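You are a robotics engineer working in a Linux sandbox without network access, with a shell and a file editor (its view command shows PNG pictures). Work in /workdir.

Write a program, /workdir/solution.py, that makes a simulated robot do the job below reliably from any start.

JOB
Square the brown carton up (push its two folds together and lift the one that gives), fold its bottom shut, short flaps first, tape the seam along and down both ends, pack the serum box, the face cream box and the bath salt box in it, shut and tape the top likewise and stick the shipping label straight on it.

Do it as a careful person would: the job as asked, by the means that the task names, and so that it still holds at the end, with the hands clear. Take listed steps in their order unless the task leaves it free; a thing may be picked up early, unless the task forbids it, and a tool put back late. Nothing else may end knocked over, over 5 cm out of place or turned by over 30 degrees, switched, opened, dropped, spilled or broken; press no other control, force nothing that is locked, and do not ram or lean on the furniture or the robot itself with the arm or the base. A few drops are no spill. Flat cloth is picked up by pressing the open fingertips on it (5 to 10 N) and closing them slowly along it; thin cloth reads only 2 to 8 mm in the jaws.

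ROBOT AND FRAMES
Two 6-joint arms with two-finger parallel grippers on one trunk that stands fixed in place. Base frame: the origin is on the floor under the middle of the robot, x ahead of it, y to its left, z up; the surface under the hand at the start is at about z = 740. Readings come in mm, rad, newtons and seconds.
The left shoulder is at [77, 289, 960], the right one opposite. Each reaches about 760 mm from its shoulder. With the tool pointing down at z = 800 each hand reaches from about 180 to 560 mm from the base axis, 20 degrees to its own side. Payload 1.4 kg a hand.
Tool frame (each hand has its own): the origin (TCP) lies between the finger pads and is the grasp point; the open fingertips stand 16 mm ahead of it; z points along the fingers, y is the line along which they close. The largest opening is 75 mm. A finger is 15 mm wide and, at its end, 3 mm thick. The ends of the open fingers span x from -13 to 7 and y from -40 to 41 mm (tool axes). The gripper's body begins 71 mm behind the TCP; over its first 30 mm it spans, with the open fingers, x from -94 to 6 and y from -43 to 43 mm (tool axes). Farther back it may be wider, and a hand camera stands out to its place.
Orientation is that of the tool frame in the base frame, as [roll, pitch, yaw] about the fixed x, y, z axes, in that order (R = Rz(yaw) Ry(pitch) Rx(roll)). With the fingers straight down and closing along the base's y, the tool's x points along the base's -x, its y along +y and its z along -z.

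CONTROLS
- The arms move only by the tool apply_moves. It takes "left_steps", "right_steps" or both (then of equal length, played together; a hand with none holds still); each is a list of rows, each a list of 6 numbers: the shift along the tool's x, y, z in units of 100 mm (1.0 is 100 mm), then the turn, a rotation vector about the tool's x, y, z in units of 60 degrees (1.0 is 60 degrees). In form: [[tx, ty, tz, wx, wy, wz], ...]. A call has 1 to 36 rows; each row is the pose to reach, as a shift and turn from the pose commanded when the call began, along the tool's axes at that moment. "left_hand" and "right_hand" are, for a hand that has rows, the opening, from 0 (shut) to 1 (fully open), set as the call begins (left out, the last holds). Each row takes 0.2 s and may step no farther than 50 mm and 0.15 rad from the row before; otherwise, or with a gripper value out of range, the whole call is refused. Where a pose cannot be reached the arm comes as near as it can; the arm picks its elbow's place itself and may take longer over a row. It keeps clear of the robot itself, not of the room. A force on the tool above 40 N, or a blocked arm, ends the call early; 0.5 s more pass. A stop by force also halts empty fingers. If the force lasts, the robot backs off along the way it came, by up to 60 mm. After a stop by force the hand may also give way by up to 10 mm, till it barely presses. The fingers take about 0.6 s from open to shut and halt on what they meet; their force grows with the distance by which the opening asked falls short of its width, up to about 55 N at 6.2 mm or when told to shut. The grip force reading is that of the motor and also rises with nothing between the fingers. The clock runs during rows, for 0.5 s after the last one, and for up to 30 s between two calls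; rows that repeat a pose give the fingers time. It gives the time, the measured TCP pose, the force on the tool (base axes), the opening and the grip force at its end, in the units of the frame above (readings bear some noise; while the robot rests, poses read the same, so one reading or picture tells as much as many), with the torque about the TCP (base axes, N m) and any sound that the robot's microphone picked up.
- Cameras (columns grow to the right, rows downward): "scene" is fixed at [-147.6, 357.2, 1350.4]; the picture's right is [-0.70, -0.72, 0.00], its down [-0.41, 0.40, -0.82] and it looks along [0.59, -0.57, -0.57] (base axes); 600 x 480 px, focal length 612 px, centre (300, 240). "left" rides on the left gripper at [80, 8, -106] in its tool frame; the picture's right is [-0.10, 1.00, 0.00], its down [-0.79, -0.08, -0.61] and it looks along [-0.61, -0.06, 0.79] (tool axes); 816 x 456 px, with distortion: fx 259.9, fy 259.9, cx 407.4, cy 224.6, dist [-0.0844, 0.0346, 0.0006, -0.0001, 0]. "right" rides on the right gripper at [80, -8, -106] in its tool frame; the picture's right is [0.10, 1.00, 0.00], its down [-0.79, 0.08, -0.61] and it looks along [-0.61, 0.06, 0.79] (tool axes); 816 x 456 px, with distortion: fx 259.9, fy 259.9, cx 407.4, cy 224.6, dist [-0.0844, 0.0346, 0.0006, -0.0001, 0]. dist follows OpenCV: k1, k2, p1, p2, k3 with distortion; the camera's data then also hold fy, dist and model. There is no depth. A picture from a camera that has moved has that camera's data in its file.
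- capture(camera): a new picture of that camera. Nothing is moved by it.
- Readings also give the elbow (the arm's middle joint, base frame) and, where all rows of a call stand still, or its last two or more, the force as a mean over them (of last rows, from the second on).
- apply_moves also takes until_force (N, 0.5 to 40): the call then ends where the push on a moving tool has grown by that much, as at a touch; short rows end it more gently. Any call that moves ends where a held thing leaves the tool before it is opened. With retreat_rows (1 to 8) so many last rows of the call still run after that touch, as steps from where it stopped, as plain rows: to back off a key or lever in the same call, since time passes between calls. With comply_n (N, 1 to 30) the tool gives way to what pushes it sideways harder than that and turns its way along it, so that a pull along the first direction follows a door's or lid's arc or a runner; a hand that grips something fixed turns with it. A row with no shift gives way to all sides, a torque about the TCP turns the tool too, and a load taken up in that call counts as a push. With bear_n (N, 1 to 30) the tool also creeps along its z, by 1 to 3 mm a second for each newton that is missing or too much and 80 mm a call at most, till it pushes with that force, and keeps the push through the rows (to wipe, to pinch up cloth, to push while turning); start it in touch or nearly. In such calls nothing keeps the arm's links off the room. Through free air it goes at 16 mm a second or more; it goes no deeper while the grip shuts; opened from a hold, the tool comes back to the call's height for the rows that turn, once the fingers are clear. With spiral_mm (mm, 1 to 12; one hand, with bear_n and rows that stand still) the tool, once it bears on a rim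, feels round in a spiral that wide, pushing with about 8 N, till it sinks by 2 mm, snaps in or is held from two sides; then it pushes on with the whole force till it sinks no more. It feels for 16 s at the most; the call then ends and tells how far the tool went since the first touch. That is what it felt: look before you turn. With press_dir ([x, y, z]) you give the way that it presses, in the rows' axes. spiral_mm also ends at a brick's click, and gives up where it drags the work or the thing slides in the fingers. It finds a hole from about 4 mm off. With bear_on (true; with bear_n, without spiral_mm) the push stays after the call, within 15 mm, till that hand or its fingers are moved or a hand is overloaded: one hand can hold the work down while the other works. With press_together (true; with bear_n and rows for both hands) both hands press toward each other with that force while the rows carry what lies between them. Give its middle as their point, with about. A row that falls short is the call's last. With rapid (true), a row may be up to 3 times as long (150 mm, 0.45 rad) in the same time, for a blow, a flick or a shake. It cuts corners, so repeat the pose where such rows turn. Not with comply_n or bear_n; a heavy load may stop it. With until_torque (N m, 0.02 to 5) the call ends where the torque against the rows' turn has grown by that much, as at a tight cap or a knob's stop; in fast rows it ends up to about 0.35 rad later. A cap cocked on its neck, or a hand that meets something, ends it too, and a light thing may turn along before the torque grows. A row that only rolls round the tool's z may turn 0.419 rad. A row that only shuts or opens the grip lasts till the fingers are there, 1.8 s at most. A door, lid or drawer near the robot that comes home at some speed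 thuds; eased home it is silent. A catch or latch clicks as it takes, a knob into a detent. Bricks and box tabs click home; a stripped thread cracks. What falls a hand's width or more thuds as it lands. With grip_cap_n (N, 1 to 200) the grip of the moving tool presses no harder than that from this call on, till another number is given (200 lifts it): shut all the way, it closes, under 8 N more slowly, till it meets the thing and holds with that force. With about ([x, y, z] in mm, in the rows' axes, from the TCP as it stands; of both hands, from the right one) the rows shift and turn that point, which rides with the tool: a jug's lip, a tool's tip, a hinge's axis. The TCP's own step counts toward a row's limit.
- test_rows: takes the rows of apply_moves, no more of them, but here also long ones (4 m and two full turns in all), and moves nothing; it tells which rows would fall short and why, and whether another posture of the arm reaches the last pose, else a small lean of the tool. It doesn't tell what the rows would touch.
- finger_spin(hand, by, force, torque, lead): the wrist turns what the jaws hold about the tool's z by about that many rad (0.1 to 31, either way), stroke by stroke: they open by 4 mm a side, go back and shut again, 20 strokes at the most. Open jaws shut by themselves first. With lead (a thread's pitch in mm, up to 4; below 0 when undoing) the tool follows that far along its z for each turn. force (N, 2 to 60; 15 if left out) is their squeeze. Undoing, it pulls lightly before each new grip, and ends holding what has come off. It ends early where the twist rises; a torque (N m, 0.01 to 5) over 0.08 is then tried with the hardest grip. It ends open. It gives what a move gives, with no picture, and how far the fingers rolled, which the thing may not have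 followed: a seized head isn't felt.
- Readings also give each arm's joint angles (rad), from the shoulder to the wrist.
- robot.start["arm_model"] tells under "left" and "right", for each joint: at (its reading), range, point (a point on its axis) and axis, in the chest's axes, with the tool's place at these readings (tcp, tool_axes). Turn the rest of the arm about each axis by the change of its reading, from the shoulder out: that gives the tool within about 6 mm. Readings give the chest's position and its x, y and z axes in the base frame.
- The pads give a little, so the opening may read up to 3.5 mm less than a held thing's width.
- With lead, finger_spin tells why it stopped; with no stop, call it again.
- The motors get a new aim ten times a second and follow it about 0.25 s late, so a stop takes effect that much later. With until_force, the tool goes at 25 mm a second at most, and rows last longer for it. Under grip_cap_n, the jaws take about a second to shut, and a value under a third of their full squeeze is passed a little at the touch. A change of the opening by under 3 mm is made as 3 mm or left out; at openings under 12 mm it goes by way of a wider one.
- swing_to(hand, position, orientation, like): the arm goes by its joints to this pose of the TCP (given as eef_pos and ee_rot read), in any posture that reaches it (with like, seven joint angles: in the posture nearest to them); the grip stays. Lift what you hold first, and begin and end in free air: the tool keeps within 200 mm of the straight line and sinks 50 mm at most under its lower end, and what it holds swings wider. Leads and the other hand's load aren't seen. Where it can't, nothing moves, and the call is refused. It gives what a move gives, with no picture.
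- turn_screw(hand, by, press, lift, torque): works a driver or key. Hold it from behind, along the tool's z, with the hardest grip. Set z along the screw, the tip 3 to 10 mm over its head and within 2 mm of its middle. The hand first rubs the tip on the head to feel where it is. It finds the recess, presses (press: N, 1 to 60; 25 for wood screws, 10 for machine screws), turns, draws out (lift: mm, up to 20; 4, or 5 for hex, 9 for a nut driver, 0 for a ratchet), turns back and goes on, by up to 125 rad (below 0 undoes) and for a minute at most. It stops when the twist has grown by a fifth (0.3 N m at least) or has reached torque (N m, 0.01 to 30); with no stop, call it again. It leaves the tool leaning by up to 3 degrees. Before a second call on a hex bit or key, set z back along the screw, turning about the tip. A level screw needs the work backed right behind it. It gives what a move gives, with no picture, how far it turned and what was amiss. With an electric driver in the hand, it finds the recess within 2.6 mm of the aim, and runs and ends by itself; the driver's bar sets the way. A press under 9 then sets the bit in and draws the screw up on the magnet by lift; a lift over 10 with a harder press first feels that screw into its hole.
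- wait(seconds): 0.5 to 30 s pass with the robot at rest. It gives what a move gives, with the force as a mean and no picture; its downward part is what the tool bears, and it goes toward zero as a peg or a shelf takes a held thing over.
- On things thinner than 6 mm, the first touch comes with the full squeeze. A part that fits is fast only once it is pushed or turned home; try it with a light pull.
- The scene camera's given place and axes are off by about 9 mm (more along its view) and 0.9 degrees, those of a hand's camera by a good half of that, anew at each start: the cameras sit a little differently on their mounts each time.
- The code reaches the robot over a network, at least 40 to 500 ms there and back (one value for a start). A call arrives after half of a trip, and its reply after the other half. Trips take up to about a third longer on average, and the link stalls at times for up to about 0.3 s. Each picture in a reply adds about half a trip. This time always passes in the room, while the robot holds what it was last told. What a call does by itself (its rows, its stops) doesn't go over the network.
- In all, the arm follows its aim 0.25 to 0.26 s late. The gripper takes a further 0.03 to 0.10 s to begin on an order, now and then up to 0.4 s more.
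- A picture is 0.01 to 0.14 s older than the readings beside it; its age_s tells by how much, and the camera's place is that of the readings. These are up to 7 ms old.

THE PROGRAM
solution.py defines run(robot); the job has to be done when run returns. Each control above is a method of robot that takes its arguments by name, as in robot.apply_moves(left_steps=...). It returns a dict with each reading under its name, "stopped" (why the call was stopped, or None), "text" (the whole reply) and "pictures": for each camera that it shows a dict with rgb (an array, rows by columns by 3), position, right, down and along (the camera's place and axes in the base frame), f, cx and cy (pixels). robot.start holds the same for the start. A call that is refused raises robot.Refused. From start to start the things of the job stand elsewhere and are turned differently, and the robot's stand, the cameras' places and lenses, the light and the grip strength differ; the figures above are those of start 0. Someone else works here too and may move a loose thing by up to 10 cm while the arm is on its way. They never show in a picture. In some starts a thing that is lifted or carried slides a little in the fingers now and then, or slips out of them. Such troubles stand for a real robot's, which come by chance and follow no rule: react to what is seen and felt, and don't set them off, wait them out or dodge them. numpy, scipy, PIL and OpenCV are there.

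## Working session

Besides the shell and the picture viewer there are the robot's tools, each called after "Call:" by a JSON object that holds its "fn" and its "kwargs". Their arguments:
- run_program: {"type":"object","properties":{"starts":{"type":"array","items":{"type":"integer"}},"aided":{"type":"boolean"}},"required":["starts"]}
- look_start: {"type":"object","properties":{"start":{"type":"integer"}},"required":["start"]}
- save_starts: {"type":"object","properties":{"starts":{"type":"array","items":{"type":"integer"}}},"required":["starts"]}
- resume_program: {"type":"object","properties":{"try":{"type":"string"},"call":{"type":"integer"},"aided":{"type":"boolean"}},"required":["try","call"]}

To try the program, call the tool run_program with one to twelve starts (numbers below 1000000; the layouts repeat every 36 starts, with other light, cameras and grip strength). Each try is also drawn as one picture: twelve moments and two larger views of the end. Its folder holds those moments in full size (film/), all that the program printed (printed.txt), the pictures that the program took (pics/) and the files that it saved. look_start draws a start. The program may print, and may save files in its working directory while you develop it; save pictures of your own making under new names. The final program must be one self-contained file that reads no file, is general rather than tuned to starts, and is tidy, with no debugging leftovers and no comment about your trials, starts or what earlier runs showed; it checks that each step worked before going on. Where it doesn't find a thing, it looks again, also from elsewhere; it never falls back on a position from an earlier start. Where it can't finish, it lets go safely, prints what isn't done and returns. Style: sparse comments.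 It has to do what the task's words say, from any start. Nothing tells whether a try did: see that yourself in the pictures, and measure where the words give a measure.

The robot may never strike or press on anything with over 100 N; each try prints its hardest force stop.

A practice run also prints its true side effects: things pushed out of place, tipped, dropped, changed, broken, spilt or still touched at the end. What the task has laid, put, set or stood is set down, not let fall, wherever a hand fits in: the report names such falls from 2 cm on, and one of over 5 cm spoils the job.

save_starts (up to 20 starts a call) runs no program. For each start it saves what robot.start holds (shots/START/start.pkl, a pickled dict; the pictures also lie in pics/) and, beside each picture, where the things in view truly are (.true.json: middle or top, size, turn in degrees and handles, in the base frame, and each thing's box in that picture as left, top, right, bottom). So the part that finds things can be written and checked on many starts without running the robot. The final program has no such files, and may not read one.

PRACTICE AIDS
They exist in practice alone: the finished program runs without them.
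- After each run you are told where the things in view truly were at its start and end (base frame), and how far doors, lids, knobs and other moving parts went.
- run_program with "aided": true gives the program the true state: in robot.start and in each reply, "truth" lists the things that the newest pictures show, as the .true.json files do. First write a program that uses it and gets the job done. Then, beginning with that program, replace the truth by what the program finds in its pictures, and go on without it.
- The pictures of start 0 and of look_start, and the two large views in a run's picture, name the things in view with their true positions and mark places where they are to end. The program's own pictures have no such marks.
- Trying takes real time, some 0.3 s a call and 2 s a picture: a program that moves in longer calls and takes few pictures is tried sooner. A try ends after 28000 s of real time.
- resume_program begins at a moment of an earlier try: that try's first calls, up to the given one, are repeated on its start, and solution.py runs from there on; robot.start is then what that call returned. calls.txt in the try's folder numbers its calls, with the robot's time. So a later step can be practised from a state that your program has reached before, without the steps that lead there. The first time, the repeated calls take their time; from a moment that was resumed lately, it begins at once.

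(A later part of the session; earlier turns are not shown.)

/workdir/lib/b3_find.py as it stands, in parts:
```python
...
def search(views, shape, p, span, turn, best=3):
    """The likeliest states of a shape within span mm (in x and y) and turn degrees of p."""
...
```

```bash
cd /workdir; python - <<'E'
import glob,re
rows=[]
for f in sorted(glob.glob('runs/*/log.txt')):
    if int(f[5:8])<89: continue
    s=open(f).read()
    m=re.search(r'lying \[(.*?)\] (\S+)\n\s+way left (.*)\n\s+way right (.*)\n.*\n(.* pinch .*)\n(.* lying .*)\n(?:.*\n){2,5}?.*track (\w+) \[(\d+, -\d+, -?\d+)',s)
    if not m: continue
    W=re.findall(r'W=(\S+)',m[6]); e=re.findall(r'e=(\S+)/',m[6])
    rows.append((m[1].replace('.0',''),f[5:-8].replace('_start',':'),re.findall(r'slop([-\d.]+)',m[3]+m[4]),e,W,m[7],m[8]))
for r in sorted(rows): print(*r)
E
```

```text
440, -240, -65 093:23 ['1.8', '0.9'] ['[-2,0,-5]', '[-3,3,-4]'] ['[2,-3,1]', '[-2,4,1]'] Lying 448, -239, -66
440, -240, -65 095:59 ['1.6', '0.9'] ['[7,-3,26]', '[4,-1,6]'] ['[2,-8,-4]', '[-4,5,-1]'] Lying 445, -234, -68
440, -240, -65 101:131 ['1.6', '0.9'] ['[2,1,-1]', '[-1,2,-2]'] ['[2,-4,0]', '[-2,4,0]'] Lying 450, -236, -68
440, -270, -65 089:6 ['1.8', '0.8'] ['[3,1,1]', '[-2,1,-3]'] ['[2,-5,0]', '[-2,4,1]'] Lying 446, -271, -66
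440, -270, -65 099:65 ['1.3', '0.8'] ['[0,-1,-1]', '[-3,1,-7]'] ['[2,-3,0]', '[-2,4,1]'] Lying 441, -273, -64
440, -270, -65 101:137 ['1.3', '0.8'] ['[0,-2,2]', '[-2,2,-1]'] ['[3,-5,0]', '[-2,4,0]'] Lying 415, -282, -66
440, -270, -65 103:137 ['1.3', '0.5'] ['[-1,-2,0]', '[-1,3,1]'] ['[2,-4,0]', '[-2,4,0]'] Lying 432, -279, -66
440, -270, -65 103:65 ['1.3', '0.5'] ['[-2,-1,-4]', '[-2,3,-4]'] ['[2,-3,1]', '[-2,4,1]'] Lying 439, -268, -64
460, -210, -65 089:17 ['1.3', '1.0'] ['[0,-1,-1]', '[-3,1,-5]'] ['[2,-3,0]', '[-2,4,1]'] Lying 462, -215, -64
460, -210, -65 089:9 ['1.9', '0.8'] ['[0,2,-2]', '[-2,1,-4]'] ['[2,-5,0]', '[-3,4,1]'] Lying 461, -213, -64
460, -210, -65 091:17 ['1.3', '0.9'] ['[-1,0,-1]', '[-3,2,-2]'] ['[2,-4,0]', '[-2,4,0]'] Lying 456, -217, -65
460, -210, -65 092:0 ['1.9', '0.9'] ['[-4,-1,-3]', '[-3,3,-6]'] ['[2,-4,1]', '[-3,3,1]'] Lying 453, -215, -64
460, -210, -65 092:17 ['1.3', '1.0'] ['[-2,-1,-1]', '[-2,0,-6]'] ['[2,-4,0]', '[-3,4,1]'] Lying 462, -213, -63
460, -210, -65 092:3 ['1.6', '1.0'] ['[7,-9,11]', '[-2,20,34]'] ['[0,0,0]', '[0,1,-6]'] Lying 424, -273, -79
460, -210, -65 092:5 ['1.4', '1.1'] ['[0,2,-6]', '[-2,3,-1]'] ['[2,-5,1]', '[-2,4,0]'] Lying 463, -207, -66
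460, -240, -65 089:14 ['1.4', '1.4'] ['[0,1,-7]', '[-3,4,-4]'] ['[1,-3,1]', '[-2,3,1]'] Lying 464, -240, -67
460, -240, -65 094:19 ['1.4', '0.7'] ['[-3,0,-3]', '[-4,2,-7]'] ['[2,-4,0]', '[-2,4,1]'] Lying 459, -244, -65
460, -240, -65 094:28 ['1.6', '0.9'] ['[14,-11,29]', '[-3,21,30]'] ['[0,-1,-3]', '[-2,0,-7]'] Lying 465, -202, -47
460, -240, -65 095:38 ['1.6', '1.0'] ['[6,-7,12]', '[-1,23,34]'] ['[0,-1,0]', '[-1,0,-7]'] Lying 454, -259, -68
460, -240, -65 101:110 ['1.6', '1.0'] ['[4,-8,10]', '[0,24,35]'] ['[0,0,0]', '[-1,0,-6]'] Lying 436, -261, -74
460, -240, -65 103:110 ['1.6', '0.9'] ['[1,2,-4]', '[0,4,2]'] ['[1,-4,0]', '[-2,4,0]'] Lying 470, -240, -68
460, -240, -90 099:101 ['1.9', '0.6'] ['[-4,-1,-7]', '[-3,2,-4]'] ['[0,-3,1]', '[1,4,0]'] Lying 466, -246, -92
460, -270, -65 091:23 ['1.8', '0.8'] ['[-3,1,-4]', '[-3,4,-4]'] ['[2,-4,1]', '[-2,3,0]'] Lying 473, -269, -66
460, -270, -65 101:114 ['1.6', '0.5'] ['[2,0,-2]', '[-4,0,-5]'] ['[1,-4,1]', '[-2,5,1]'] Lying 466, -277, -69
460, -270, -65 103:114 ['1.6', '0.9'] ['[4,2,0]', '[-1,2,-3]'] ['[2,-5,0]', '[-2,4,1]'] Lying 470, -269, -69
467, -240, -65 094:12 ['1.4', '1.0'] ['[-3,-2,2]', '[-1,5,-5]'] ['[3,-5,-1]', '[-3,3,1]'] Lying 465, -241, -65
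471, -210, -65 092:32 ['1.3', '1.1'] ['[-2,-1,1]', '[-1,4,1]'] ['[3,-5,-1]', '[-2,3,-1]'] Lying 458, -223, -66
477, -240, -65 093:7 ['1.6', '0.9'] ['[2,1,-2]', '[-2,2,-3]'] ['[2,-5,0]', '[-2,4,0]'] Lying 486, -241, -69
479, -240, -65 095:51 ['1.6', '0.9'] ['[-2,0,-2]', '[0,4,-1]'] ['[2,-4,0]', '[-3,3,0]'] Lying 485, -240, -65
479, -240, -65 099:51 ['1.4', '0.8'] ['[-2,-2,-2]', '[-3,2,1]'] ['[2,-4,1]', '[-2,5,0]'] Lying 478, -239, -65
479, -240, -65 099:87 ['1.6', '0.9'] ['[3,2,-4]', '[0,1,1]'] ['[1,-4,0]', '[-2,4,-1]'] Lying 493, -238, -69
479, -240, -65 101:123 ['1.6', '0.9'] ['[12,-3,25]', '[2,-3,3]'] ['[2,-6,-5]', '[-2,5,-1]'] Lying 495, -245, -70
480, -210, -65 089:11 ['1.8', '0.9'] ['[0,0,0]', '[0,2,2]'] ['[2,-5,0]', '[-2,4,-1]'] Lying 417, -236, -62
480, -210, -65 092:11 ['1.4', '1.0'] ['[1,1,-8]', '[-2,1,-3]'] ['[2,-3,0]', '[-2,4,0]'] Lying 486, -209, -67
480, -210, -65 092:9 ['1.6', '1.0'] ['[-2,0,-4]', '[0,3,4]'] ['[2,-4,1]', '[-2,4,-1]'] Lying 428, -238, -65
480, -210, -65 093:8 ['1.6', '1.1'] ['[16,-9,30]', '[0,22,32]'] ['[0,-1,-4]', '[0,-1,-7]'] Lying 439, -197, -67
480, -210, -65 099:44 ['1.6', '0.9'] ['[2,1,0]', '[2,1,3]'] ['[2,-4,0]', '[-3,4,0]'] Lying 497, -207, -68
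480, -210, -65 101:116 ['1.6', '0.9'] ['[1,1,-1]', '[1,1,5]'] ['[2,-5,0]', '[-2,5,-1]'] Lying 492, -208, -69
480, -210, -65 103:116 ['1.6', '0.9'] ['[4,1,-1]', '[-1,1,3]'] ['[1,-4,0]', '[-2,5,-1]'] Lying 491, -212, -69
480, -240, -65 093:3 ['1.4', '0.9'] ['[0,0,-1]', '[-1,2,-5]'] ['[2,-4,0]', '[-2,3,0]'] Lying 481, -245, -65
480, -240, -65 093:30 ['1.4', '1.1'] ['[-2,1,-1]', '[-2,2,-1]'] ['[2,-5,0]', '[-2,4,0]'] Lying 483, -236, -66
480, -240, -65 093:49 ['1.6', '1.1'] ['[13,-2,25]', '[5,9,28]'] ['[2,-7,-5]', '[-3,3,-6]'] Lying 479, -250, -71
480, -240, -65 093:58 ['1.8', '0.9'] ['[1,0,-1]', '[-2,1,-3]'] ['[2,-4,0]', '[-3,4,1]'] Lying 485, -244, -67
480, -240, -65 093:9 ['1.6', '1.1'] ['[16,-12,31]', '[-2,21,30]'] ['[0,-1,-4]', '[0,0,-7]'] Lying 478, -209, -59
480, -240, -65 094:18 ['1.3', '1.0'] ['[-2,0,-4]', '[-2,1,-3]'] ['[2,-4,0]', '[-2,4,0]'] Lying 492, -238, -63
480, -240, -65 094:20 ['1.6', '1.1'] ['[-3,-1,0]', '[-2,3,-1]'] ['[2,-4,0]', '[-3,4,0]'] Lying 480, -243, -64
480, -240, -65 094:21 ['1.6', '0.9'] ['[1,1,-2]', '[-1,2,-2]'] ['[2,-5,0]', '[-2,4,0]'] Lying 485, -242, -66
480, -240, -65 094:24 ['1.4', '0.9'] ['[-1,0,-8]', '[-1,3,1]'] ['[2,-2,1]', '[-2,4,0]'] Lying 482, -243, -64
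480, -240, -65 094:26 ['1.6', '1.0'] ['[15,-10,30]', '[0,21,30]'] ['[0,-1,-3]', '[0,0,-6]'] Lying 471, -215, -54
480, -240, -65 095:31 ['1.3', '0.8'] ['[-2,0,-1]', '[-3,3,0]'] ['[2,-5,0]', '[-2,4,0]'] Lying 481, -241, -65
480, -240, -65 095:34 ['1.6', '0.9'] ['[16,-9,29]', '[-4,26,27]'] ['[0,-2,-4]', '[0,1,-6]'] Lying 486, -240, -64
480, -240, -65 095:46 ['1.8', '0.4'] ['[2,2,-3]', '[-2,3,-2]'] ['[1,-4,0]', '[-3,4,0]'] Lying 487, -243, -67
480, -240, -65 095:5 ['1.3', '0.9'] ['[2,0,1]', '[-2,3,4]'] ['[2,-4,-1]', '[-1,4,-1]'] Lying 428, -267, -65
480, -240, -65 099:35 ['1.4', '0.8'] ['[-3,-2,-1]', '[-2,1,-4]'] ['[2,-4,0]', '[-1,4,0]'] Lying 482, -243, -65
480, -240, -65 099:57 ['1.4', '1.0'] ['[-2,1,-9]', '[-2,3,0]'] ['[2,-3,1]', '[-1,4,0]'] Lying 486, -242, -66
480, -240, -65 099:71 ['1.6', '0.9'] ['[1,2,-4]', '[-2,0,-4]'] ['[2,-5,0]', '[-2,4,0]'] Lying 490, -242, -69
480, -240, -65 101:111 ['1.6', '0.9'] ['[-4,-2,0]', '[-1,2,-2]'] ['[2,-4,0]', '[-3,4,0]'] Lying 483, -247, -65
480, -240, -65 101:113 ['1.6', '1.1'] ['[13,-1,23]', '[4,11,27]'] ['[2,-7,-4]', '[-3,2,-6]'] Lying 484, -242, -66
480, -240, -65 101:128 ['1.6', '0.7'] ['[1,0,-1]', '[-2,1,-7]'] ['[2,-4,0]', '[-2,4,1]'] Lying 489, -241, -68
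480, -240, -65 103:113 ['1.4', '0.9'] ['[-3,3,-3]', '[0,4,3]'] ['[3,-5,-1]', '[-2,4,-1]'] Lying 440, -261, -65
480, -240, -65 103:46 ['1.6', '0.9'] ['[3,2,-3]', '[0,2,4]'] ['[1,-4,0]', '[-2,4,-1]'] Lying 492, -240, -69
480, -270, -65 093:42 ['1.6', '0.9'] ['[14,-8,27]', '[-2,21,26]'] ['[1,-3,-4]', '[-1,2,-6]'] Lying 491, -306, -74
480, -270, -65 094:25 ['1.6', '0.9'] ['[3,1,-4]', '[2,2,4]'] ['[1,-4,1]', '[-3,4,-1]'] Lying 493, -267, -69
480, -270, -65 095:78 ['1.6', '0.9'] ['[14,-6,24]', '[-1,19,26]'] ['[1,-3,-3]', '[-2,2,-6]'] Lying 493, -312, -78
480, -300, -90 093:4 ['1.8', '0.7'] ['[-6,-3,-8]', '[-1,3,-5]'] ['[0,-3,1]', '[0,4,1]'] Lying 567, -304, -88
480, -300, -90 101:112 ['1.8', '0.3'] ['[-7,-1,-11]', '[-2,3,-4]'] ['[0,-3,1]', '[1,4,1]'] Lying 480, -303, -88
480, -300, -90 101:148 ['2.0', '0.6'] ['[-4,-3,-2]', '[1,3,-1]'] ['[0,-4,0]', '[-2,4,0]'] Lying 492, -302, -88
480, -300, -90 103:112 ['1.3', '0.6'] ['[-3,-3,-1]', '[1,4,-1]'] ['[0,-4,0]', '[-2,3,0]'] Lying 490, -304, -89
480, -300, -90 103:148 ['1.2', '0.7'] ['[-3,-27,32]', '[6,21,34]'] ['[-1,0,-1]', '[0,0,-6]'] Lying 475, -301, -86
480, -300, -90 103:40 ['1.2', '0.7'] ['[-5,-4,-8]', '[-2,5,-2]'] ['[0,-3,2]', '[0,4,0]'] Lying 460, -300, -97
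480, -300, -90 106:76 ['1.5', '0.7'] ['[1,-3,-2]', '[-1,-1,-4]'] ['[2,-2,2]', '[-4,4,0]'] Sealed 451, -258, -44
483, -240, -65 095:33 ['1.4', '0.9'] ['[-2,-1,1]', '[-1,2,3]'] ['[2,-5,0]', '[-2,4,-1]'] Lying 459, -252, -66
485, -240, -65 099:48 ['1.4', '0.9'] ['[0,-3,-1]', '[-1,1,-5]'] ['[2,-4,1]', '[-2,4,1]'] Lying 486, -245, -66
497, -210, -65 093:52 ['1.4', '0.9'] ['[1,0,-3]', '[-2,2,-4]'] ['[2,-3,0]', '[-2,4,0]'] Lying 501, -216, -66
499, -210, -65 094:15 ['1.6', '0.9'] ['[1,0,-3]', '[3,2,4]'] ['[1,-3,0]', '[-3,4,-1]'] Lying 513, -209, -69
500, -240, -65 101:149 ['1.6', '0.9'] ['[3,2,-6]', '[-2,4,0]'] ['[2,-5,1]', '[-2,4,0]'] Lying 500, -244, -65
500, -240, -65 103:128 ['1.6', '0.8'] ['[16,-13,31]', '[-1,22,31]'] ['[0,0,-3]', '[0,0,-6]'] Lying 466, -225, -57
```

```bash
cd /workdir; ls; ls lib w | head -150; wc -l lib/*.py; cat w/stub.py; cat solution.py | head -30
```

```text
a.png
final.py
lib
old
pics
runs
shots
solution.py
src
start0
w
lib:
__pycache__
a_geom.py
b2_cam.py
b3_find.py
b4_carton.py
b5_look.py
b_motion.py
c_flaps.py
d_tape.py
dev.py
f_turn.py
g_pack.py
h_square.py
i_label.py
j_job.py

w:
__pycache__
a.png
b.png
ba.pkl
ba.py
build.py
c.png
cal19.py
conf.pkl
crop.py
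design.py
dry.py
dryA.txt
dryB.txt
dryall.sh
e1.py
e10.py
e11.py
e12.py
e13.py
e2.py
e3.py
e4.py
e5.py
e6.py
e7.py
e8.py
e9.py
ed.py
edgefit0.py
edges0.py
ends.py
exp_body.py
exp_cal.py
exp_label.py
exp_views.py
fg.py
fit.pkl
fit_left.pkl
fit_right.pkl
fiterr.py
fiterr2.py
fiterr3.py
flip1.py
flip2.py
gunreach.py
gunreach2.py
handv.py
kin0.py
last.sh
lat.py
lay.py
layout0.pkl
layout1.pkl
layout11.pkl
layout17.pkl
layout22.pkl
layout23.pkl
layout3.pkl
layout30.pkl
layout32.pkl
layout4.pkl
layout6.pkl
layout9.pkl
lg.sh
lload.py
lq.sh
mask_left.png
mask_right.png
mem.txt
memlog.sh
mont.py
mount.py
offs.py
overs.py
p1.py
p2.py
p3.py
place1.py
place2.py
place3.py
place4.py
place5.py
place6.py
relay.py
rolls.py
sfm.py
shears.py
showcl.py
sq.py
stiff.py
stiff2.py
stiff3.py
stub.py
t1.py
t4.py
t_35.py
t_51.py
t_acc.py
t_acc2.py
t_along.py
t_arm.py
t_b2.py
t_b3.py
t_behind.py
t_beside.py
t_blk.py
t_block.py
t_body.py
t_body2.py
t_comp.py
t_conf.py
t_ends.py
t_flapfeat.py
t_flapscore.py
t_fs2.py
t_gun.py
t_gunway.py
t_held.py
t_hold.py
t_kin.py
t_lab.py
t_lay.py
t_leaf.py
t_list.py
t_long.py
t_long2.py
t_long3.py
t_mask.py
t_meet.py
t_neg.py
t_pack.py
   226 lib/a_geom.py
   197 lib/b2_cam.py
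   255 lib/b3_find.py
   169 lib/b4_carton.py
   202 lib/b5_look.py
   355 lib/b_motion.py
   180 lib/c_flaps.py
   304 lib/d_tape.py
   150 lib/dev.py
   175 lib/f_turn.py
   203 lib/g_pack.py
   218 lib/h_square.py
    89 lib/i_label.py
    53 lib/j_job.py
  2776 total
import sys; sys.path.insert(0,'/workdir/lib')
from dev import *
def run(robot):
    Dev(robot).logged()
import sys; sys.path.insert(0,'/workdir/lib')
from dev import *
def run(robot):
    j=Dev(robot).resume('103_start76/state143')
    def go():
        j.tape()
        stand=j.stands[ON_FLAPS].copy()
        j.stands[ON_FLAPS]=np.array([474.,-260,-35]); j.shift(); j.track(); j.stands[ON_FLAPS]=stand
        j.turn_over()
    j.logged(go)
```

```bash
cd /workdir; cat lib/g_pack.py; cat lib/j_job.py
```

```text
from f_turn import *


# ---------------------------------------------------------------- the boxes

# Each box's turn and its way down as (height over the floor, across the carton, lean). The short flaps need both ends free.
PACKED = {"bath salt box": (180, [(198, 8, 20), (143, 16, 24), (93, 28, 26), (22, 39, 26), (0, 41, 26)]),
          "face cream box": (180, [(198, -5, 12), (143, -12, 6), (93, -19, 0), (45, -22, -4), (20, -22, -6), (2, -22, -6), (-3, -19, -4)]),
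          "serum box": (-90, [(198, -5, 0), (143, -5, 0), (93, -5, 0), (63, -5, 0), (41, -7, 0)])}
FLOOR = TABLE + 7


def box_grasps(size, tilts, offsets):
    """Tool poses round the box's middle, closing across its width."""
    grid = grid_of((0, 90, 180, 270) if size[0] == size[1] else (0, 180), tilts, offsets)
    turn, tilt, offset = grid.T
    return pose(R=rot(Z, turn)) @ pose(np.outer(offset, X) + (size[2] / 2 - 3) * Z, rot(Y, tilt) @ frame(-Z, X)), grid


def shifting_grasps(size):
    return box_grasps(size, (0, 15, 30, 45), (0,) if size[0] < 80 else (-15, 0, 15))


def box_balls(size):
    r = min(size[1], size[2]) / 2
    return np.array([[x, y, 0, r * 1.15] for x in np.linspace(-1, 1, 3) * (size[0] / 2 - r) for y in (r - size[1] / 2, size[1] / 2 - r)])


def box_at(name, p):
    return placed(p, TABLE + SIZES[name][2] / 2)


def gape(name, spare=22):
    return min(SIZES[name][1] + spare, 75)


class Packer(Turner):
    def pick_ways(self, hand, name, places, G, boxes):
        T = (box_at(name, places)[..., None, :, :] @ G).reshape(-1, 4, 4)
        w = Ways(self.arms[hand], np.stack([T @ pose([0, 0, -55]), T], 1), gape(name), len(T))
        return w.clear("room", boxes, 10)

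    def packing(self, name, c):
        """Grasps of a box and, for each, the right hand's best way down into the carton."""
        size, (turn, way) = SIZES[name], PACKED[name]
        G, grid = box_grasps(size, (-5, 0, 5, 10, 15), (12, 22) if turn < 0 else (-10, -5, 0))
        keys = []
        for height, across, lean in way:
            R = rot(c.u, lean) @ rot(Z, c.yaw + turn)
            keys.append(pose(np.r_[c.point(0, across)[:2], FLOOR + height + np.abs(R[2]) @ size / 2], R))
        w = Ways(self.right, np.array(keys)[None] @ (pose(R=rot(Z, -grid[:, 0])) @ G)[:, None], gape(name, 9))
        w.bonus = -0.01 * np.abs(grid[w.index, 1:]).sum(1)
        w.clear("carton", c.parts(), 10)
        return G[w.index], w

    def pack_plan(self, name):
        G, into = self.packing(name, self.carton)
        w = self.pick_ways("right", name, self.places[name], G, self.around(name))
        w.margins["into"] = 1.3 + 2 * (into.score()[w.index] - into.score().max())
        w.prune()
        trace('pack', name, w, (into, w.index[0]))  #D
        return w.margin(), G[w.index[0]], into.T[w.index[0]]

    def spots(self, name, zones, *but):
        """Free places for a box outside the zones, their gaps, and how well the right hand can pack it from there."""
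        size = SIZES[name]
        P = grid_of(np.arange(self.edge + 40, 560, 25), np.arange(-90, self.leftmost + 130, 25), range(0, 90 if size[0] == size[1] else 180, 30))
        balls = moved_balls(box_at(name, P), box_balls(size))
        gap = np.minimum(clearance(balls, self.around(name, *but)[1:]), clearance(balls, zones) + 18)
        P, gap = P[gap > min(18, gap.max() - 1)], gap[gap > min(18, gap.max() - 1)]
        upright = self.carton or Carton(self.stands[ON_BOTTOM], ON_BOTTOM, **dict.fromkeys("LRFB", -12))
        G, into = self.packing(name, upright)
        G = G[into.score() > into.score().max() - 0.15][:10]
        return P, gap, self.pick_ways("right", name, P, G, self.room(name, "flat carton", *but) + upright.bulk()).by_group(len(P), len(G))

    def restow(self, name, zones, urge):
        """Moves a box to a spot outside the zones; urge is how much it counts that the right hand can pack it from there."""
        size, now, boxes = SIZES[name], self.places[name], self.around(name)
        P, gap, later = self.spots(name, zones)
        worth = urge * (later > 0.7) * np.minimum(later, 1.2) + np.minimum(gap, 40) / 100 - np.linalg.norm((P - now)[:, :2], axis=1) / 1000
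        order = np.argsort(-worth)[:60]
        P, worth = np.r_[P[order], P[order] + 180 * Z], np.tile(worth[order], 2)
        (G, grid), plans = shifting_grasps(size), []
        for hand in HANDS:
            up = self.pick_ways(hand, name, now, G, boxes)
            up.bonus = -np.abs(grid[up.index]) @ [0, 0.004, 0.005]
            up.prune(8)
            down = self.pick_ways(hand, name, P, G[up.index], boxes)
            i, j = np.divmod(down.index, len(up.index))
            down.margins["pick"], down.bonus = up.margin(j), up.bonus[j] + worth[i]
            i, j = divmod(down.prune().index[0], len(up.index))
            plans.append((down.score()[0] - 9 * (down.margin() < 0), down, G[up.index[j]], P[i]))
        _, down, grasp, spot = max(plans, key=lambda plan: plan[0])
        if down.margins["pick"][0] < 0.1:
            self.nudge(name)
            raise Moved(f"the {name} had to be slid")
        hand, (above, T) = down.arm.hand, down.best()
        trace('restow', name, hand, spot)  #D
        self.pick(hand, name, grasp)
        self.travel(self.around(), **{hand: shifted(T, 45 * Z)})
        self.let_go(hand, name, [above, shifted(T, 14 * Z), T], 22)
        self.places[name] = spot

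    def nudge(self, name):
        """Slides a box that the fingers cannot get round to where they can, under the fingertips."""
        now, size, boxes = self.places[name], SIZES[name], self.around(name)
        steps, G = np.concatenate([far * heading(np.arange(0, 360, 20)) for far in (30, 50, 70)]), shifting_grasps(size)[0]
        P = now + np.linspace(0, 1, 5)[:, None] * steps[now[0] + steps[:, 0] > min(self.edge + 50, now[0]), None]
        gaps = clearance(moved_balls(box_at(name, P), box_balls(size)), boxes[1:] + TRUNK)
        later = np.max([self.pick_ways(h, name, P[:, -1], G, boxes).by_group(len(P), len(G)) for h in HANDS], 0)
        worth = 30 * np.minimum(later, 1.1) + np.minimum(gaps[:, -1], 55) + 4 * np.minimum(gaps.min(1), 10) - np.linalg.norm(P[:, -1] - now, axis=1) / 8
        path = P[worth.argmax(), ::2]
        tops = path * [1, 1, 0] + (TABLE + size[2]) * Z
        w = max((touch_ways(arm, [tops], [outline(name, p) for p in path], boxes) for arm in self.arms.values()), key=lambda w: w.score()[0])
        hand, T = w.arm.hand, w.best()
        trace('nudge', name, now, path[-1])  #D
        self.reach(hand, shifted(T[0], 45 * Z), 0)
        pull = 2 * unit(tops[-1] - tops[0])
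        self.go(mm=10, rows=3, hold=1, **{hand: [T[0], (T[0], -4 * Z), *((K, pull - 4 * Z) for K in T[1:])]})
        self.show('nudged')  #D
        self.places[name] = path[-1]
        self.go(rows=2, **{hand: [self.arms[hand].at, shifted(T[-1], 45 * Z)]})
        self.locate(name)

    def pick(self, hand, name, grasp):
        arm, size, at = self.arms[hand], SIZES[name], lambda: box_at(name, self.places[name]) @ grasp
        self.approach(name, lambda: self.reach(hand, at() @ pose([0, 0, -55]), gape(name)), [hand], 16)
        T, D = at(), inv(grasp)
        self.go(mm=20, **{hand: [T @ pose([0, 0, -40]), T]})
        width = self.grip(hand, 12, 6)
        self.show('grip')  #D
        if abs(width - size[1] + 1) > 6:
            raise Failed(f"the {name} is not in the hand")
        arm.hold(moved_balls(D, box_balls(size)), 1.0, D[:3, 3])
        arm.width, self.carried = size[1], (arm, name, T, self.places.pop(name))
        self.go(mm=25, **{hand: shifted(T, 50 * Z)})

    def let_go(self, hand, name, path, spare):
        arm = self.arms[hand]
        self.go(mm=16, **{hand: list(path[1:-1])})
        self.go(mm=8, hold=1, **{hand: (path[-1], -2 * Z)})
        self.show('down')  #D
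        if arm.at[2, 3] > path[-1][2, 3] + 16:
            self.go(mm=22, **{hand: list(path[-2::-1])})
            raise Failed(f"the {name} does not go down")
        arm.release()
        self.carried = None
        self.ungrip(hand, gape(name, spare), 3, **{hand: path[-1]})
        self.go(mm=22, **{hand: list(path[-2::-1])})

    def box_check(self, name):
        """After a mishap with a box: puts it back, or finds it if it has left the hand."""
        if self.carried:
            (arm, _, T, place), self.carried = self.carried, None
            if arm.opening > SIZES[name][1] - 8:
                self.go(**{arm.hand: shifted(arm.at, np.clip(self.carton.rim + 135 - arm.at[2, 3], 0, 200) * Z if self.over_carton(arm) else 0)})
                self.travel(self.around(), **{arm.hand: shifted(T, 45 * Z)})
                self.let_go(arm.hand, name, [T @ pose([0, 0, -55]), shifted(T, 14 * Z), T], 22)
                self.places[name] = place
                return
            arm.release()
            if self.over_carton(arm):
                return
            self.places[name] = np.r_[arm.at[:2, 3], place[2]]
        if name in self.places:
            self.locate(name)

    def over_carton(self, arm):
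        c = self.carton
        return c and (np.abs((arm.at[:3, 3] - c.point(0, 0)) @ np.c_[c.u, c.v]) < [105, 70]).all()

    def clear_away(self, zones, *but):
        blocks = lambda name: clearance(moved_balls(box_at(name, self.places[name]), box_balls(SIZES[name])), zones) < -4
        for name in sorted(SIZES.keys() & self.places.keys() - {*but}, key=lambda name: -self.places[name][1]):
            self.persist(lambda: self.restow(name, zones, 0.8), lambda: (self.carried or blocks(name)) and self.box_check(name),
                         lambda: name in self.places and not blocks(name))

    def hand_over(self, name):
        """Brings a box to where the right hand can pack it; other boxes make room if need be."""
        if self.spots(name, [])[2].max() < 0.75:
            P, _, later = self.spots(name, [], *SIZES)
            self.clear_away([box([*P[later.argmax(), :2], TABLE], np.eye(3), [75, 75, 80])], name)
        self.restow(name, [], 3.0)

    def pack(self, name):
        def act():
            self.open_wide("BF")
            self.open_wide("LR")
            self.centre()
            if self.pack_plan(name)[0] < 0.55:
                self.hand_over(name)
            margin, grasp, path = self.pack_plan(name)
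            if margin < 0:
                raise Failed(f"the hand cannot get at the {name}")
            self.pick("right", name, grasp)
            self.travel(self.around(), right=path[0])
            self.let_go("right", name, path, 9)

        def review():
            self.box_check(name)
            self.track()

        self.persist(act, review, lambda: name not in self.places, 5)
from i_label import *


# ---------------------------------------------------------------- the job

class Job(Labeller):
    carried = None

    def pack_all(self):
        for name in PACKED:
            self.pack(name)

    def steps(self):
        return [("finding the things", self.survey),
                ("squaring the carton up", self.square_up),
                ("folding its bottom shut", self.fold_flaps),
                ("taping its bottom", self.tape),
                ("turning it upright", self.turn_over),
                ("packing the boxes", self.pack_all),
                ("folding its top shut", self.fold_flaps),
                ("taping its top", self.tape),
                ("sticking the label on", self.label)]

    def tidy_up(self):
        """Sets down what the hands hold, puts the gun back and takes the hands away."""
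        chores = [("setting the box down", lambda: self.carried and self.box_check(self.carried[1])),
                  ("laying the tape gun down", lambda: len(self.right.held) and (self.back_off(), self.drop_check())),
                  ("putting the tape gun back", lambda: hasattr(self, "gun_home") and self.return_gun()),
                  ("clearing the hands", lambda: self.travel(self.around(), **{h: resting_pose(h) for h in HANDS}))]
        return [name for name, chore in chores if not self.works(name, chore)]

    def works(self, name, step):
        try:
            trace('=====', name)  #D
            step()
            return True
        except Exception as why:
            import traceback; isinstance(why, Failed) or print(traceback.format_exc())  #D
            print(f"{name} failed: {why}")
            return False

    def run(self):
        steps = self.steps()
        while steps and self.works(*steps[0]):
            steps.pop(0)
        if steps:
            self.works("letting go", self.withdraw)
        undone = [name for name, _ in steps] + self.tidy_up()
        print("not done: " + ", ".join(undone) if undone else "done")


def run(robot):
    Job(robot).run()
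```

```bash
cd /workdir; cat w/dryall.sh; cat w/dry.py; cat lib/dev.py; nproc; free -g
```

```text
cd /workdir; for k in ${@:-0 1 3 4 6 9 11 17 22 23 30 32}; do python lib/dev.py $k; done > w/dryA.txt 2>&1; grep -E "layout|RETRY|failed|CURVE|flat | stand |views|Error" w/dryA.txt | cut -c1-120 | tr '\n' ' ' | sed 's/######## /\n/g; s/, /,/g; s/  */ /g; s/\.0//g'; echo
import sys; sys.path.insert(0,'/workdir')
from solution import *
import time
class R_: start={}
def dry(state): return Bot(R_(),'/workdir/runs/'+state+'.pkl')
"""Development-only helpers: logging, truth comparison, dry runs."""
import sys, pickle, time, os, zlib
sys.path.insert(0,'/workdir/w')
from j_job import *
np.set_printoptions(precision=1,suppress=True,linewidth=200)
TRUE={"flat carton":("brown carton",0),"gun":("red tape gun",0),"label":("shipping label",90),**{n:(n,0) for n in SIZES}}
R1=lambda x: np.round(np.asarray(x,float),1).tolist()
R0=lambda x: np.round(np.asarray(x,float)).astype(int).tolist()
class Dev(Job):
    fallback=False; n=0; t=0; G=np.eye(4); truth={}; nview=0
    def __init__(s,robot):
        super().__init__(robot); s.all_truth={t['name']:t for t in robot.start.get('truth',[])}; s.t0=time.time()
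    def logged(s,step=None):
        out,sys.stdout=sys.stdout,open('log.txt','w',buffering=1)
        try: (step or s.run)()
        except BaseException:
            import traceback; print(traceback.format_exc())
        finally: sys.stdout=out
        L=[l for l in open('log.txt').read().split('\n') if any(k in l for k in ('failed','RETRY','MOVED','AGAIN','done','Error'))]
        print(f'calls {s.n} t {s.t} truth used',open('log.txt').read().count('TRUTH USED'),*[l.strip()[:70] for l in L[-5:]],sep=' | ')
    def resume(s,state):
        s.__dict__.update(pickle.load(open('/workdir/runs/'+state+'.pkl','rb'))); s.n=int(state.split('state')[1])
        s.robot.start['pictures']=pickle.load(open('/workdir/shots/%d/start.pkl'%(int(re.search(r'start(\d+)',state)[1])%36),'rb'))['pictures']
        for a in s.arms.values(): a.__dict__.setdefault('gripping',False)
        return s
    def call(s,name,**args):
        r=super().call(name,**args); s.n+=1; s.t=r.get('t',s.t)
        if r.get('truth'): s.truth={**s.truth,**{t['name']:t for t in r['truth']}}; s.all_truth.update(s.truth)
        extra=[l for l in r['text'].split('\n') if l and not l.startswith(('left_','right_','chest','t:','stops so far','stopped')) and 'allow a turn' not in l and name!='capture']
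        extra=[e for e in extra if not e.startswith('heard: rip')]
        if r['stopped'] or extra: print('   #',s.n,r['stopped'] or '',*[e[:160] for e in extra],flush=True)
        return r
    def works(s,name,step):
        print(f'[{s.n}] t={s.t} real={time.time()-s.t0:.0f} cpu={time.process_time():.0f}',end=''); s.save(); return super().works(name,step)
    def save(s):
        if not isinstance(s,Dry): pickle.dump({k:v for k,v in s.__dict__.items() if k not in('robot',)},open(f'state{s.n}.pkl','wb'))
    def look(s,*hands):
        s.truth={}; return super().look(*hands)
    def log(s,kind,views,**more):
        V=[]
        for v in views:
            d=copy.copy(v.__dict__); d['png']=cv2.imencode('.png',d.pop('rgb'))[1]; d.pop('log'); d.pop('free'); V.append(d)
        pickle.dump(dict(kind=kind,views=V,truth=s.truth,G=s.G,things=s.things(),places=s.places,carton=s.carton,**more),open(f'log{s.n}_{kind}.pkl','wb')); s.save()
    def true_place(s,name,truth=None):
        n,d=TRUE[name]; t=(truth or s.truth).get(n)
        if t: return np.r_[put(s.G,t['centre'])[:2],t['yaw']+d+bearing(s.G[:,0])]
    def surveyed(s,found,views):
        N=[n for n in found if s.true_place(n,s.all_truth) is not None and n!='gun' and is_sure(n,*found[n][1:])]
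        if len(N)>1:
            A=np.array([s.true_place(n,s.all_truth)[:2] for n in N]); B=np.array([found[n][0][:2] for n in N]); a,b=A-A.mean(0),B-B.mean(0)
            th=np.degrees(np.arctan2((a[:,0]*b[:,1]-a[:,1]*b[:,0]).sum(),(a*b).sum()))
            s.G=pose(np.r_[B.mean(0),0],rot(Z,th))@pose(np.r_[-A.mean(0),0]); print('    gauge',R0(B.mean(0)-A.mean(0)),R1(th),'edge',s.edge)
        for n,f in found.items():
            t=s.true_place(n,s.all_truth); print('   ',n,R0(f[0]),None if t is None else R1(np.r_[(f[0]-t)[:2],wrap(f[0][2]-t[2],SHAPES[n].period)]),np.round(f[1:],2).tolist())
        s.truth=s.all_truth; s.log('survey',views,edge=s.edge,clutter=s.clutter)
    def spotted(s,name,views,span,turn,p,marks,close=False):
        t=s.true_place(name); s.log('spot',views,name=name,span=span,turn=turn,p=p,marks=marks,true=t); e=None
        if t is not None: e=np.r_[(p-t)[:2],wrap(p[2]-t[2],SHAPES[name].period)]
        print(f'[{s.n}] spot',name,span,R0(p),'err',None if e is None else R0(e),np.round(marks,2).tolist(),flush=True)
        if s.fallback and not close and e is not None and (np.abs(e*[1,1,2]).max()>14 or not is_sure(name,*marks)) and np.abs(t-s.places[name])[:2].max()<span:
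            print('    TRUTH USED'); return p-e,(1,99,1)
        return p,marks
    def true_carton(s,c=None):
        c=c or s.carton; T=s.truth; end='bottom' if c.rim>900 else 'top'
        fl={k:T.get(f'brown carton {k} {end} flap') for k in('left','right','front','back')}; fl={k:t for k,t in fl.items() if t}
        lg=[k for k in('front','back') if k in fl]; sh=[k for k in('left','right') if k in fl]
        if not lg or not sh or len(lg)+len(sh)<3: return None
        piv={k:put(s.G,t['pivot']) for k,t in fl.items()}; ax={k:spun(s.G,t['axis']) for k,t in fl.items()}
        mid=np.mean([piv[k] for k in (lg if len(lg)==2 else sh)],0)
        u=unit(piv['left']-piv['right']) if len(sh)==2 else unit(ax[lg[0]]); u=u*np.sign(u@c.u); yaw=bearing(u); v=heading(yaw+90)
        lying=abs(ax[sh[0]][2])>.3; up=Z if lying else v
        w=unit(piv['front']-piv['back']) if len(lg)==2 else unit(ax[sh[0]]); w=w*np.sign(w@up); shear=np.degrees(np.arcsin(w@u))
        ang=dict(c.angle)
        for k in sh: ang['R' if (piv[k]-mid)@u>0 else 'L']=fl[k]['now']
        for k in lg: ang['B' if (piv[k]-mid)@up>0 else 'F']=fl[k]['now']
        if lying!=isinstance(c,Lying): print('    TRUE lying',lying); return None
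        if lying: mid=mid+(50.5 if len(lg)==2 else 46.5)*v-76.7*w
        elif abs(mid[2]-c.rim)>12: print('    TRUE rim',mid[2]); return None
        return np.r_[mid[:2],yaw,shear,[ang[k] for k in 'LRFB']]
    def tracked(s,views,span,turn,fits):
        c,share,count=max(fits,key=lambda f:f[1]); p=c.state; t=s.true_carton(c); k=c
        for k in [f[0] for f in fits if t is None and type(f[0])!=type(c)][:1]: t=s.true_carton(k)
        s.log('track',views,span=span,turn=turn,p=p,marks=(share,count),true=t,found=c,kind_true=k)
        print(f'[{s.n}] t={s.t} track',type(c).__name__,R0(p),'err',None if t is None else R0(p-t),round(share,2),count,len(fits),flush=True)
        if s.fallback and t is not None and (np.abs((p-t)*[1,1,2,2,.6,.6,.7,.7]).max()>14 or k is not c):
            print('    TRUTH USED'); return k.at(t),1,99
        return c,share,count
    def tape_seen(s,views,seam,ends):
        print(f'[{s.n}] TAPE',np.round([seam,*ends],2).tolist(),flush=True); s.log('tape',views,p=s.carton.state,true=None)
    def confirmed(s,views,p,share,count):
        t=s.true_carton(); s.log('confirm',views,p=p,marks=(share,count),true=t)
        print(f'[{s.n}] confirm',R0((p-s.carton.state)[:3]),round(share,2),count,'true',None if t is None else R0((t-s.carton.state)[:3]),flush=True)
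    def held_seen(s,views,seen,p,share,count):
        c=s.carton; keep=dict(s.truth); s.call('capture',camera='scene'); t=s.true_carton(); s.log('held',views,p=p,marks=(share,count),true=t,seen=seen)
        lat=lambda p: R0([(Sealed(p,c.rim).point(u,0)-c.point(u,0))@c.v for u in (-113,113)])
        print(f'[{s.n}] HELD lateral above',lat(seen.state),'seen',lat(p),round(share,2),count,'true',None if t is None else lat(t),flush=True)
    def show(s,tag=''):
        o=f'[{s.n}] t={s.t} {tag}'
        for h,a in s.arms.items():
            o+=f' | {h[0]} p={R0(a.at[:3,3])} e={R0(a.at[:3,3]-a.goal[:3,3])}/{np.degrees(apart(a.at,a.goal)[1]):.0f} W={R0(a.exerted())} o={a.opening}'
        print(o.replace(', ',','),flush=True)
    def roller(s,tag):
        c=s.carton; d=put(s.right.at,s.right.lever)-c.point(0,0); G=s.right.at@inv(s.grasp)
        print(f'[{s.n}] {tag} roller',round(d@c.u),round(d@c.v),round(d[2]),'beta',round(np.degrees(np.arctan2(-G[2,0],G[:3,0]@c.u))),'skew',round(np.degrees(np.arcsin(G[:3,2]@c.u))),round(np.degrees(np.arcsin(G[2,2]))),'F',R0(s.right.exerted()@np.c_[c.u,c.v,Z]),flush=True)
        if -130<d@c.u<-100 and -60<d[2]<-25 or 100<d@c.u<140 and -50<d[2]<-25 or -80<d@c.u<-48 and d[2]<20:
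            s.truth={}
            for cam in ('scene','right'): s.call('capture',camera=cam)
            g=s.truth.get('red tape gun'); t=s.true_carton()
            print('      truly',None if t is None else R0((t-c.state)[:3]),'rim',[x['pivot'][2] for k,x in s.truth.items() if 'flap' in k and ('front' in k or 'back' in k) and x['pivot'][2]>c.rim-20],'gun',g and (R0((put(s.G,g['centre'])-G[:3,3])@G[:3,:3]),g['tilt'],g['foot_top_z']),flush=True)
class Stub:
    class Refused(Exception): pass
    def __init__(s): s.start=pickle.load(open('/workdir/shots/19/start.pkl','rb'))
class Dry(Dev):
    """no robot: the arms arrive where they're told and the things stay as believed"""
    quiet=True
    def call(s,name,**args):
        s.n+=1
        if name=='apply_moves':
            k=max(len(v) for kk,v in args.items() if kk.endswith('_steps')); s.t=round(s.t+k*.2+.9,1)
            for a in s.arms.values():
                a.q=a.aim; a.opening=a.width
            if s.right.width==0 and s.fake: s.right.opening=s.fake
            if s.left.width==0 and s.fake: s.left.opening=s.fake
        return {'stopped':None,'text':'heard: rip','pictures':{}}
    fake=0
    def pick(s,hand,name,grasp): s.fake=SIZES[name][1]; super().pick(hand,name,grasp); s.fake=0
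    def pinch(s,p): s.fake=3; super().pinch(p); s.fake=0
    def take_gun(s,*g): s.fake=22; super().take_gun(*g); s.fake=0
    def look(s,*hands): s.t+=.5*len(hands); s.nview+=len(hands); return []
    def spot(s,*a,**k): return True
    def glimpse(s,n,*h): s.look(*h); return True
    def track(s,*o,**k): s.sight(corners(*s.carton.bulk()[0],22),**k)
    def check_tape(s): s.track(rise=50,swings=(0,100)); s.taped=True; d=(s.right.goal@s.right.mount)[:3,3]-s.carton.point(0,0); print('    eye',R0([d@s.carton.u,d@s.carton.v,d[2]]))
    def track_squared(s): s.track()
    def approach_carton(s,go,hands): go(); s.look(*hands); return s.carton
    def held_seen(s,*a): pass
    def find_label(s): s.sight(corners(*s.carton.bulk()[0],0),rise=70); s.label_place=np.r_[s.carton.point(0,37)[:2],s.carton.yaw]
    def show(s,tag=''): pass
    def roller(s,tag): pass
    def survey(s):
        D=pickle.load(open(f'/workdir/w/layout{s.layout}.pkl','rb')); s.places=dict(D['T']); s.edge=D['edge']; s.clutter=D['cl']+[box([500,{0:-944,1:-854,9:-794,17:-896,30:-797,32:-860}.get(int(s.layout),-980)-100,900],np.eye(3),[800,100,700])]
        s.places['label'][2]=wrap(s.places['label'][2],180)
        s.travel(UNSEEN,**{h:fk(h,SURVEY[-1]) for h in HANDS})
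    def curve(s,*a,**k):
        Q,short=super().curve(*a,**k)
        if short>8: print('    CURVE short',round(float(short)),sys._getframe(2).f_code.co_name,sys._getframe(3).f_code.co_name,sys._getframe(4).f_code.co_name)
        return Q,short
if __name__=='__main__':
    for k in sys.argv[1:]:
        print('######## layout',k); j=Dry(Stub()); j.layout=k; j.run(); print('views',j.nview,'calls',j.n,'t',j.t)
2
               total        used        free      shared  buff/cache   available
Mem:               3           0           3           0           0           3
Swap:              0           0           0
```

```bash
cd /workdir; time bash w/dryall.sh
```

```text
layout 0 stand 917 [452,-210,-48] 0.9 2 stand 843 [476,-232,-48] 0.9 1.5 flat [471,-199,-131] [463,-224,-74] 1.3 views 80 calls 267 t 757.6 
layout 1 stand 917 [452,-210,-48] 0.9 3.6 stand 843 [490,-210,-45] 1 2.8 flat [495,-163,-113] [497,-165,-77] 1.4 views 81 calls 278 t 772.8 
layout 3 stand 917 [452,-210,-48] 0.9 3 stand 843 [476,-232,-48] 0.9 3 flat [448,-308,-5] [447,-306,-74] 1.3 views 79 calls 257 t 741.7 
layout 4 stand 917 [452,-254,-45] 0.4 0.4 stand 843 [462,-276,-48] 0.5 0.5 flat [407,-317,-90] [414,-340,-77] 1 views 80 calls 269 t 758 
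layout 6 stand 917 [452,-232,-48] 0.6 0.6 stand 843 [476,-254,-45] 0.7 0.8 flat [420,-288,-68] [430,-299,-79] 1 views 79 calls 257 t 731.3 
layout 9 stand 917 [452,-210,-48] 0.9 3.3 stand 843 [490,-210,-45] 1 2.7 flat [519,-127,-79] [497,-149,-74] 1.2 views 81 calls 275 t 776.3 
layout 11 stand 917 [452,-210,-48] 0.9 1.4 stand 843 [490,-232,-45] 1 1.2 flat [468,-340,-116] [471,-332,-79] 1 views 80 calls 268 t 764.3 
layout 17 stand 917 [452,-210,-48] 0.9 2.9 stand 843 [490,-210,-45] 1 2 flat [457,-237,-59] [455,-240,-74] 1.3 views 81 calls 275 t 780.1 
layout 22 stand 917 [452,-210,-48] 0.9 3.5 stand 843 [490,-210,-45] 1 2.7 flat [469,-143,-54] [471,-140,-74] 1 views 78 calls 279 t 770.4 
layout 23 stand 917 [452,-210,-48] 0.8 0.8 stand 843 [476,-232,-45] 0.8 0.9 flat [335,-254,-57] [414,-299,-74] 1.1 views 80 calls 268 t 758.9 
layout 30 stand 917 [452,-210,-48] 0.9 2.6 stand 843 [490,-210,-45] 1 1.8 flat [394,-6,-91] [438,-124,-74] 1.1 views 81 calls 274 t 762.8 
layout 32 stand 917 [452,-210,-48] 0.9 3.8 stand 843 [490,-210,-45] 1 3.4 flat [552,-100,-108] [546,-124,-77] 1.4 views 82 calls 284 t 778.7 
real	8m48.695s
user	8m31.504s
sys	0m18.933s
```

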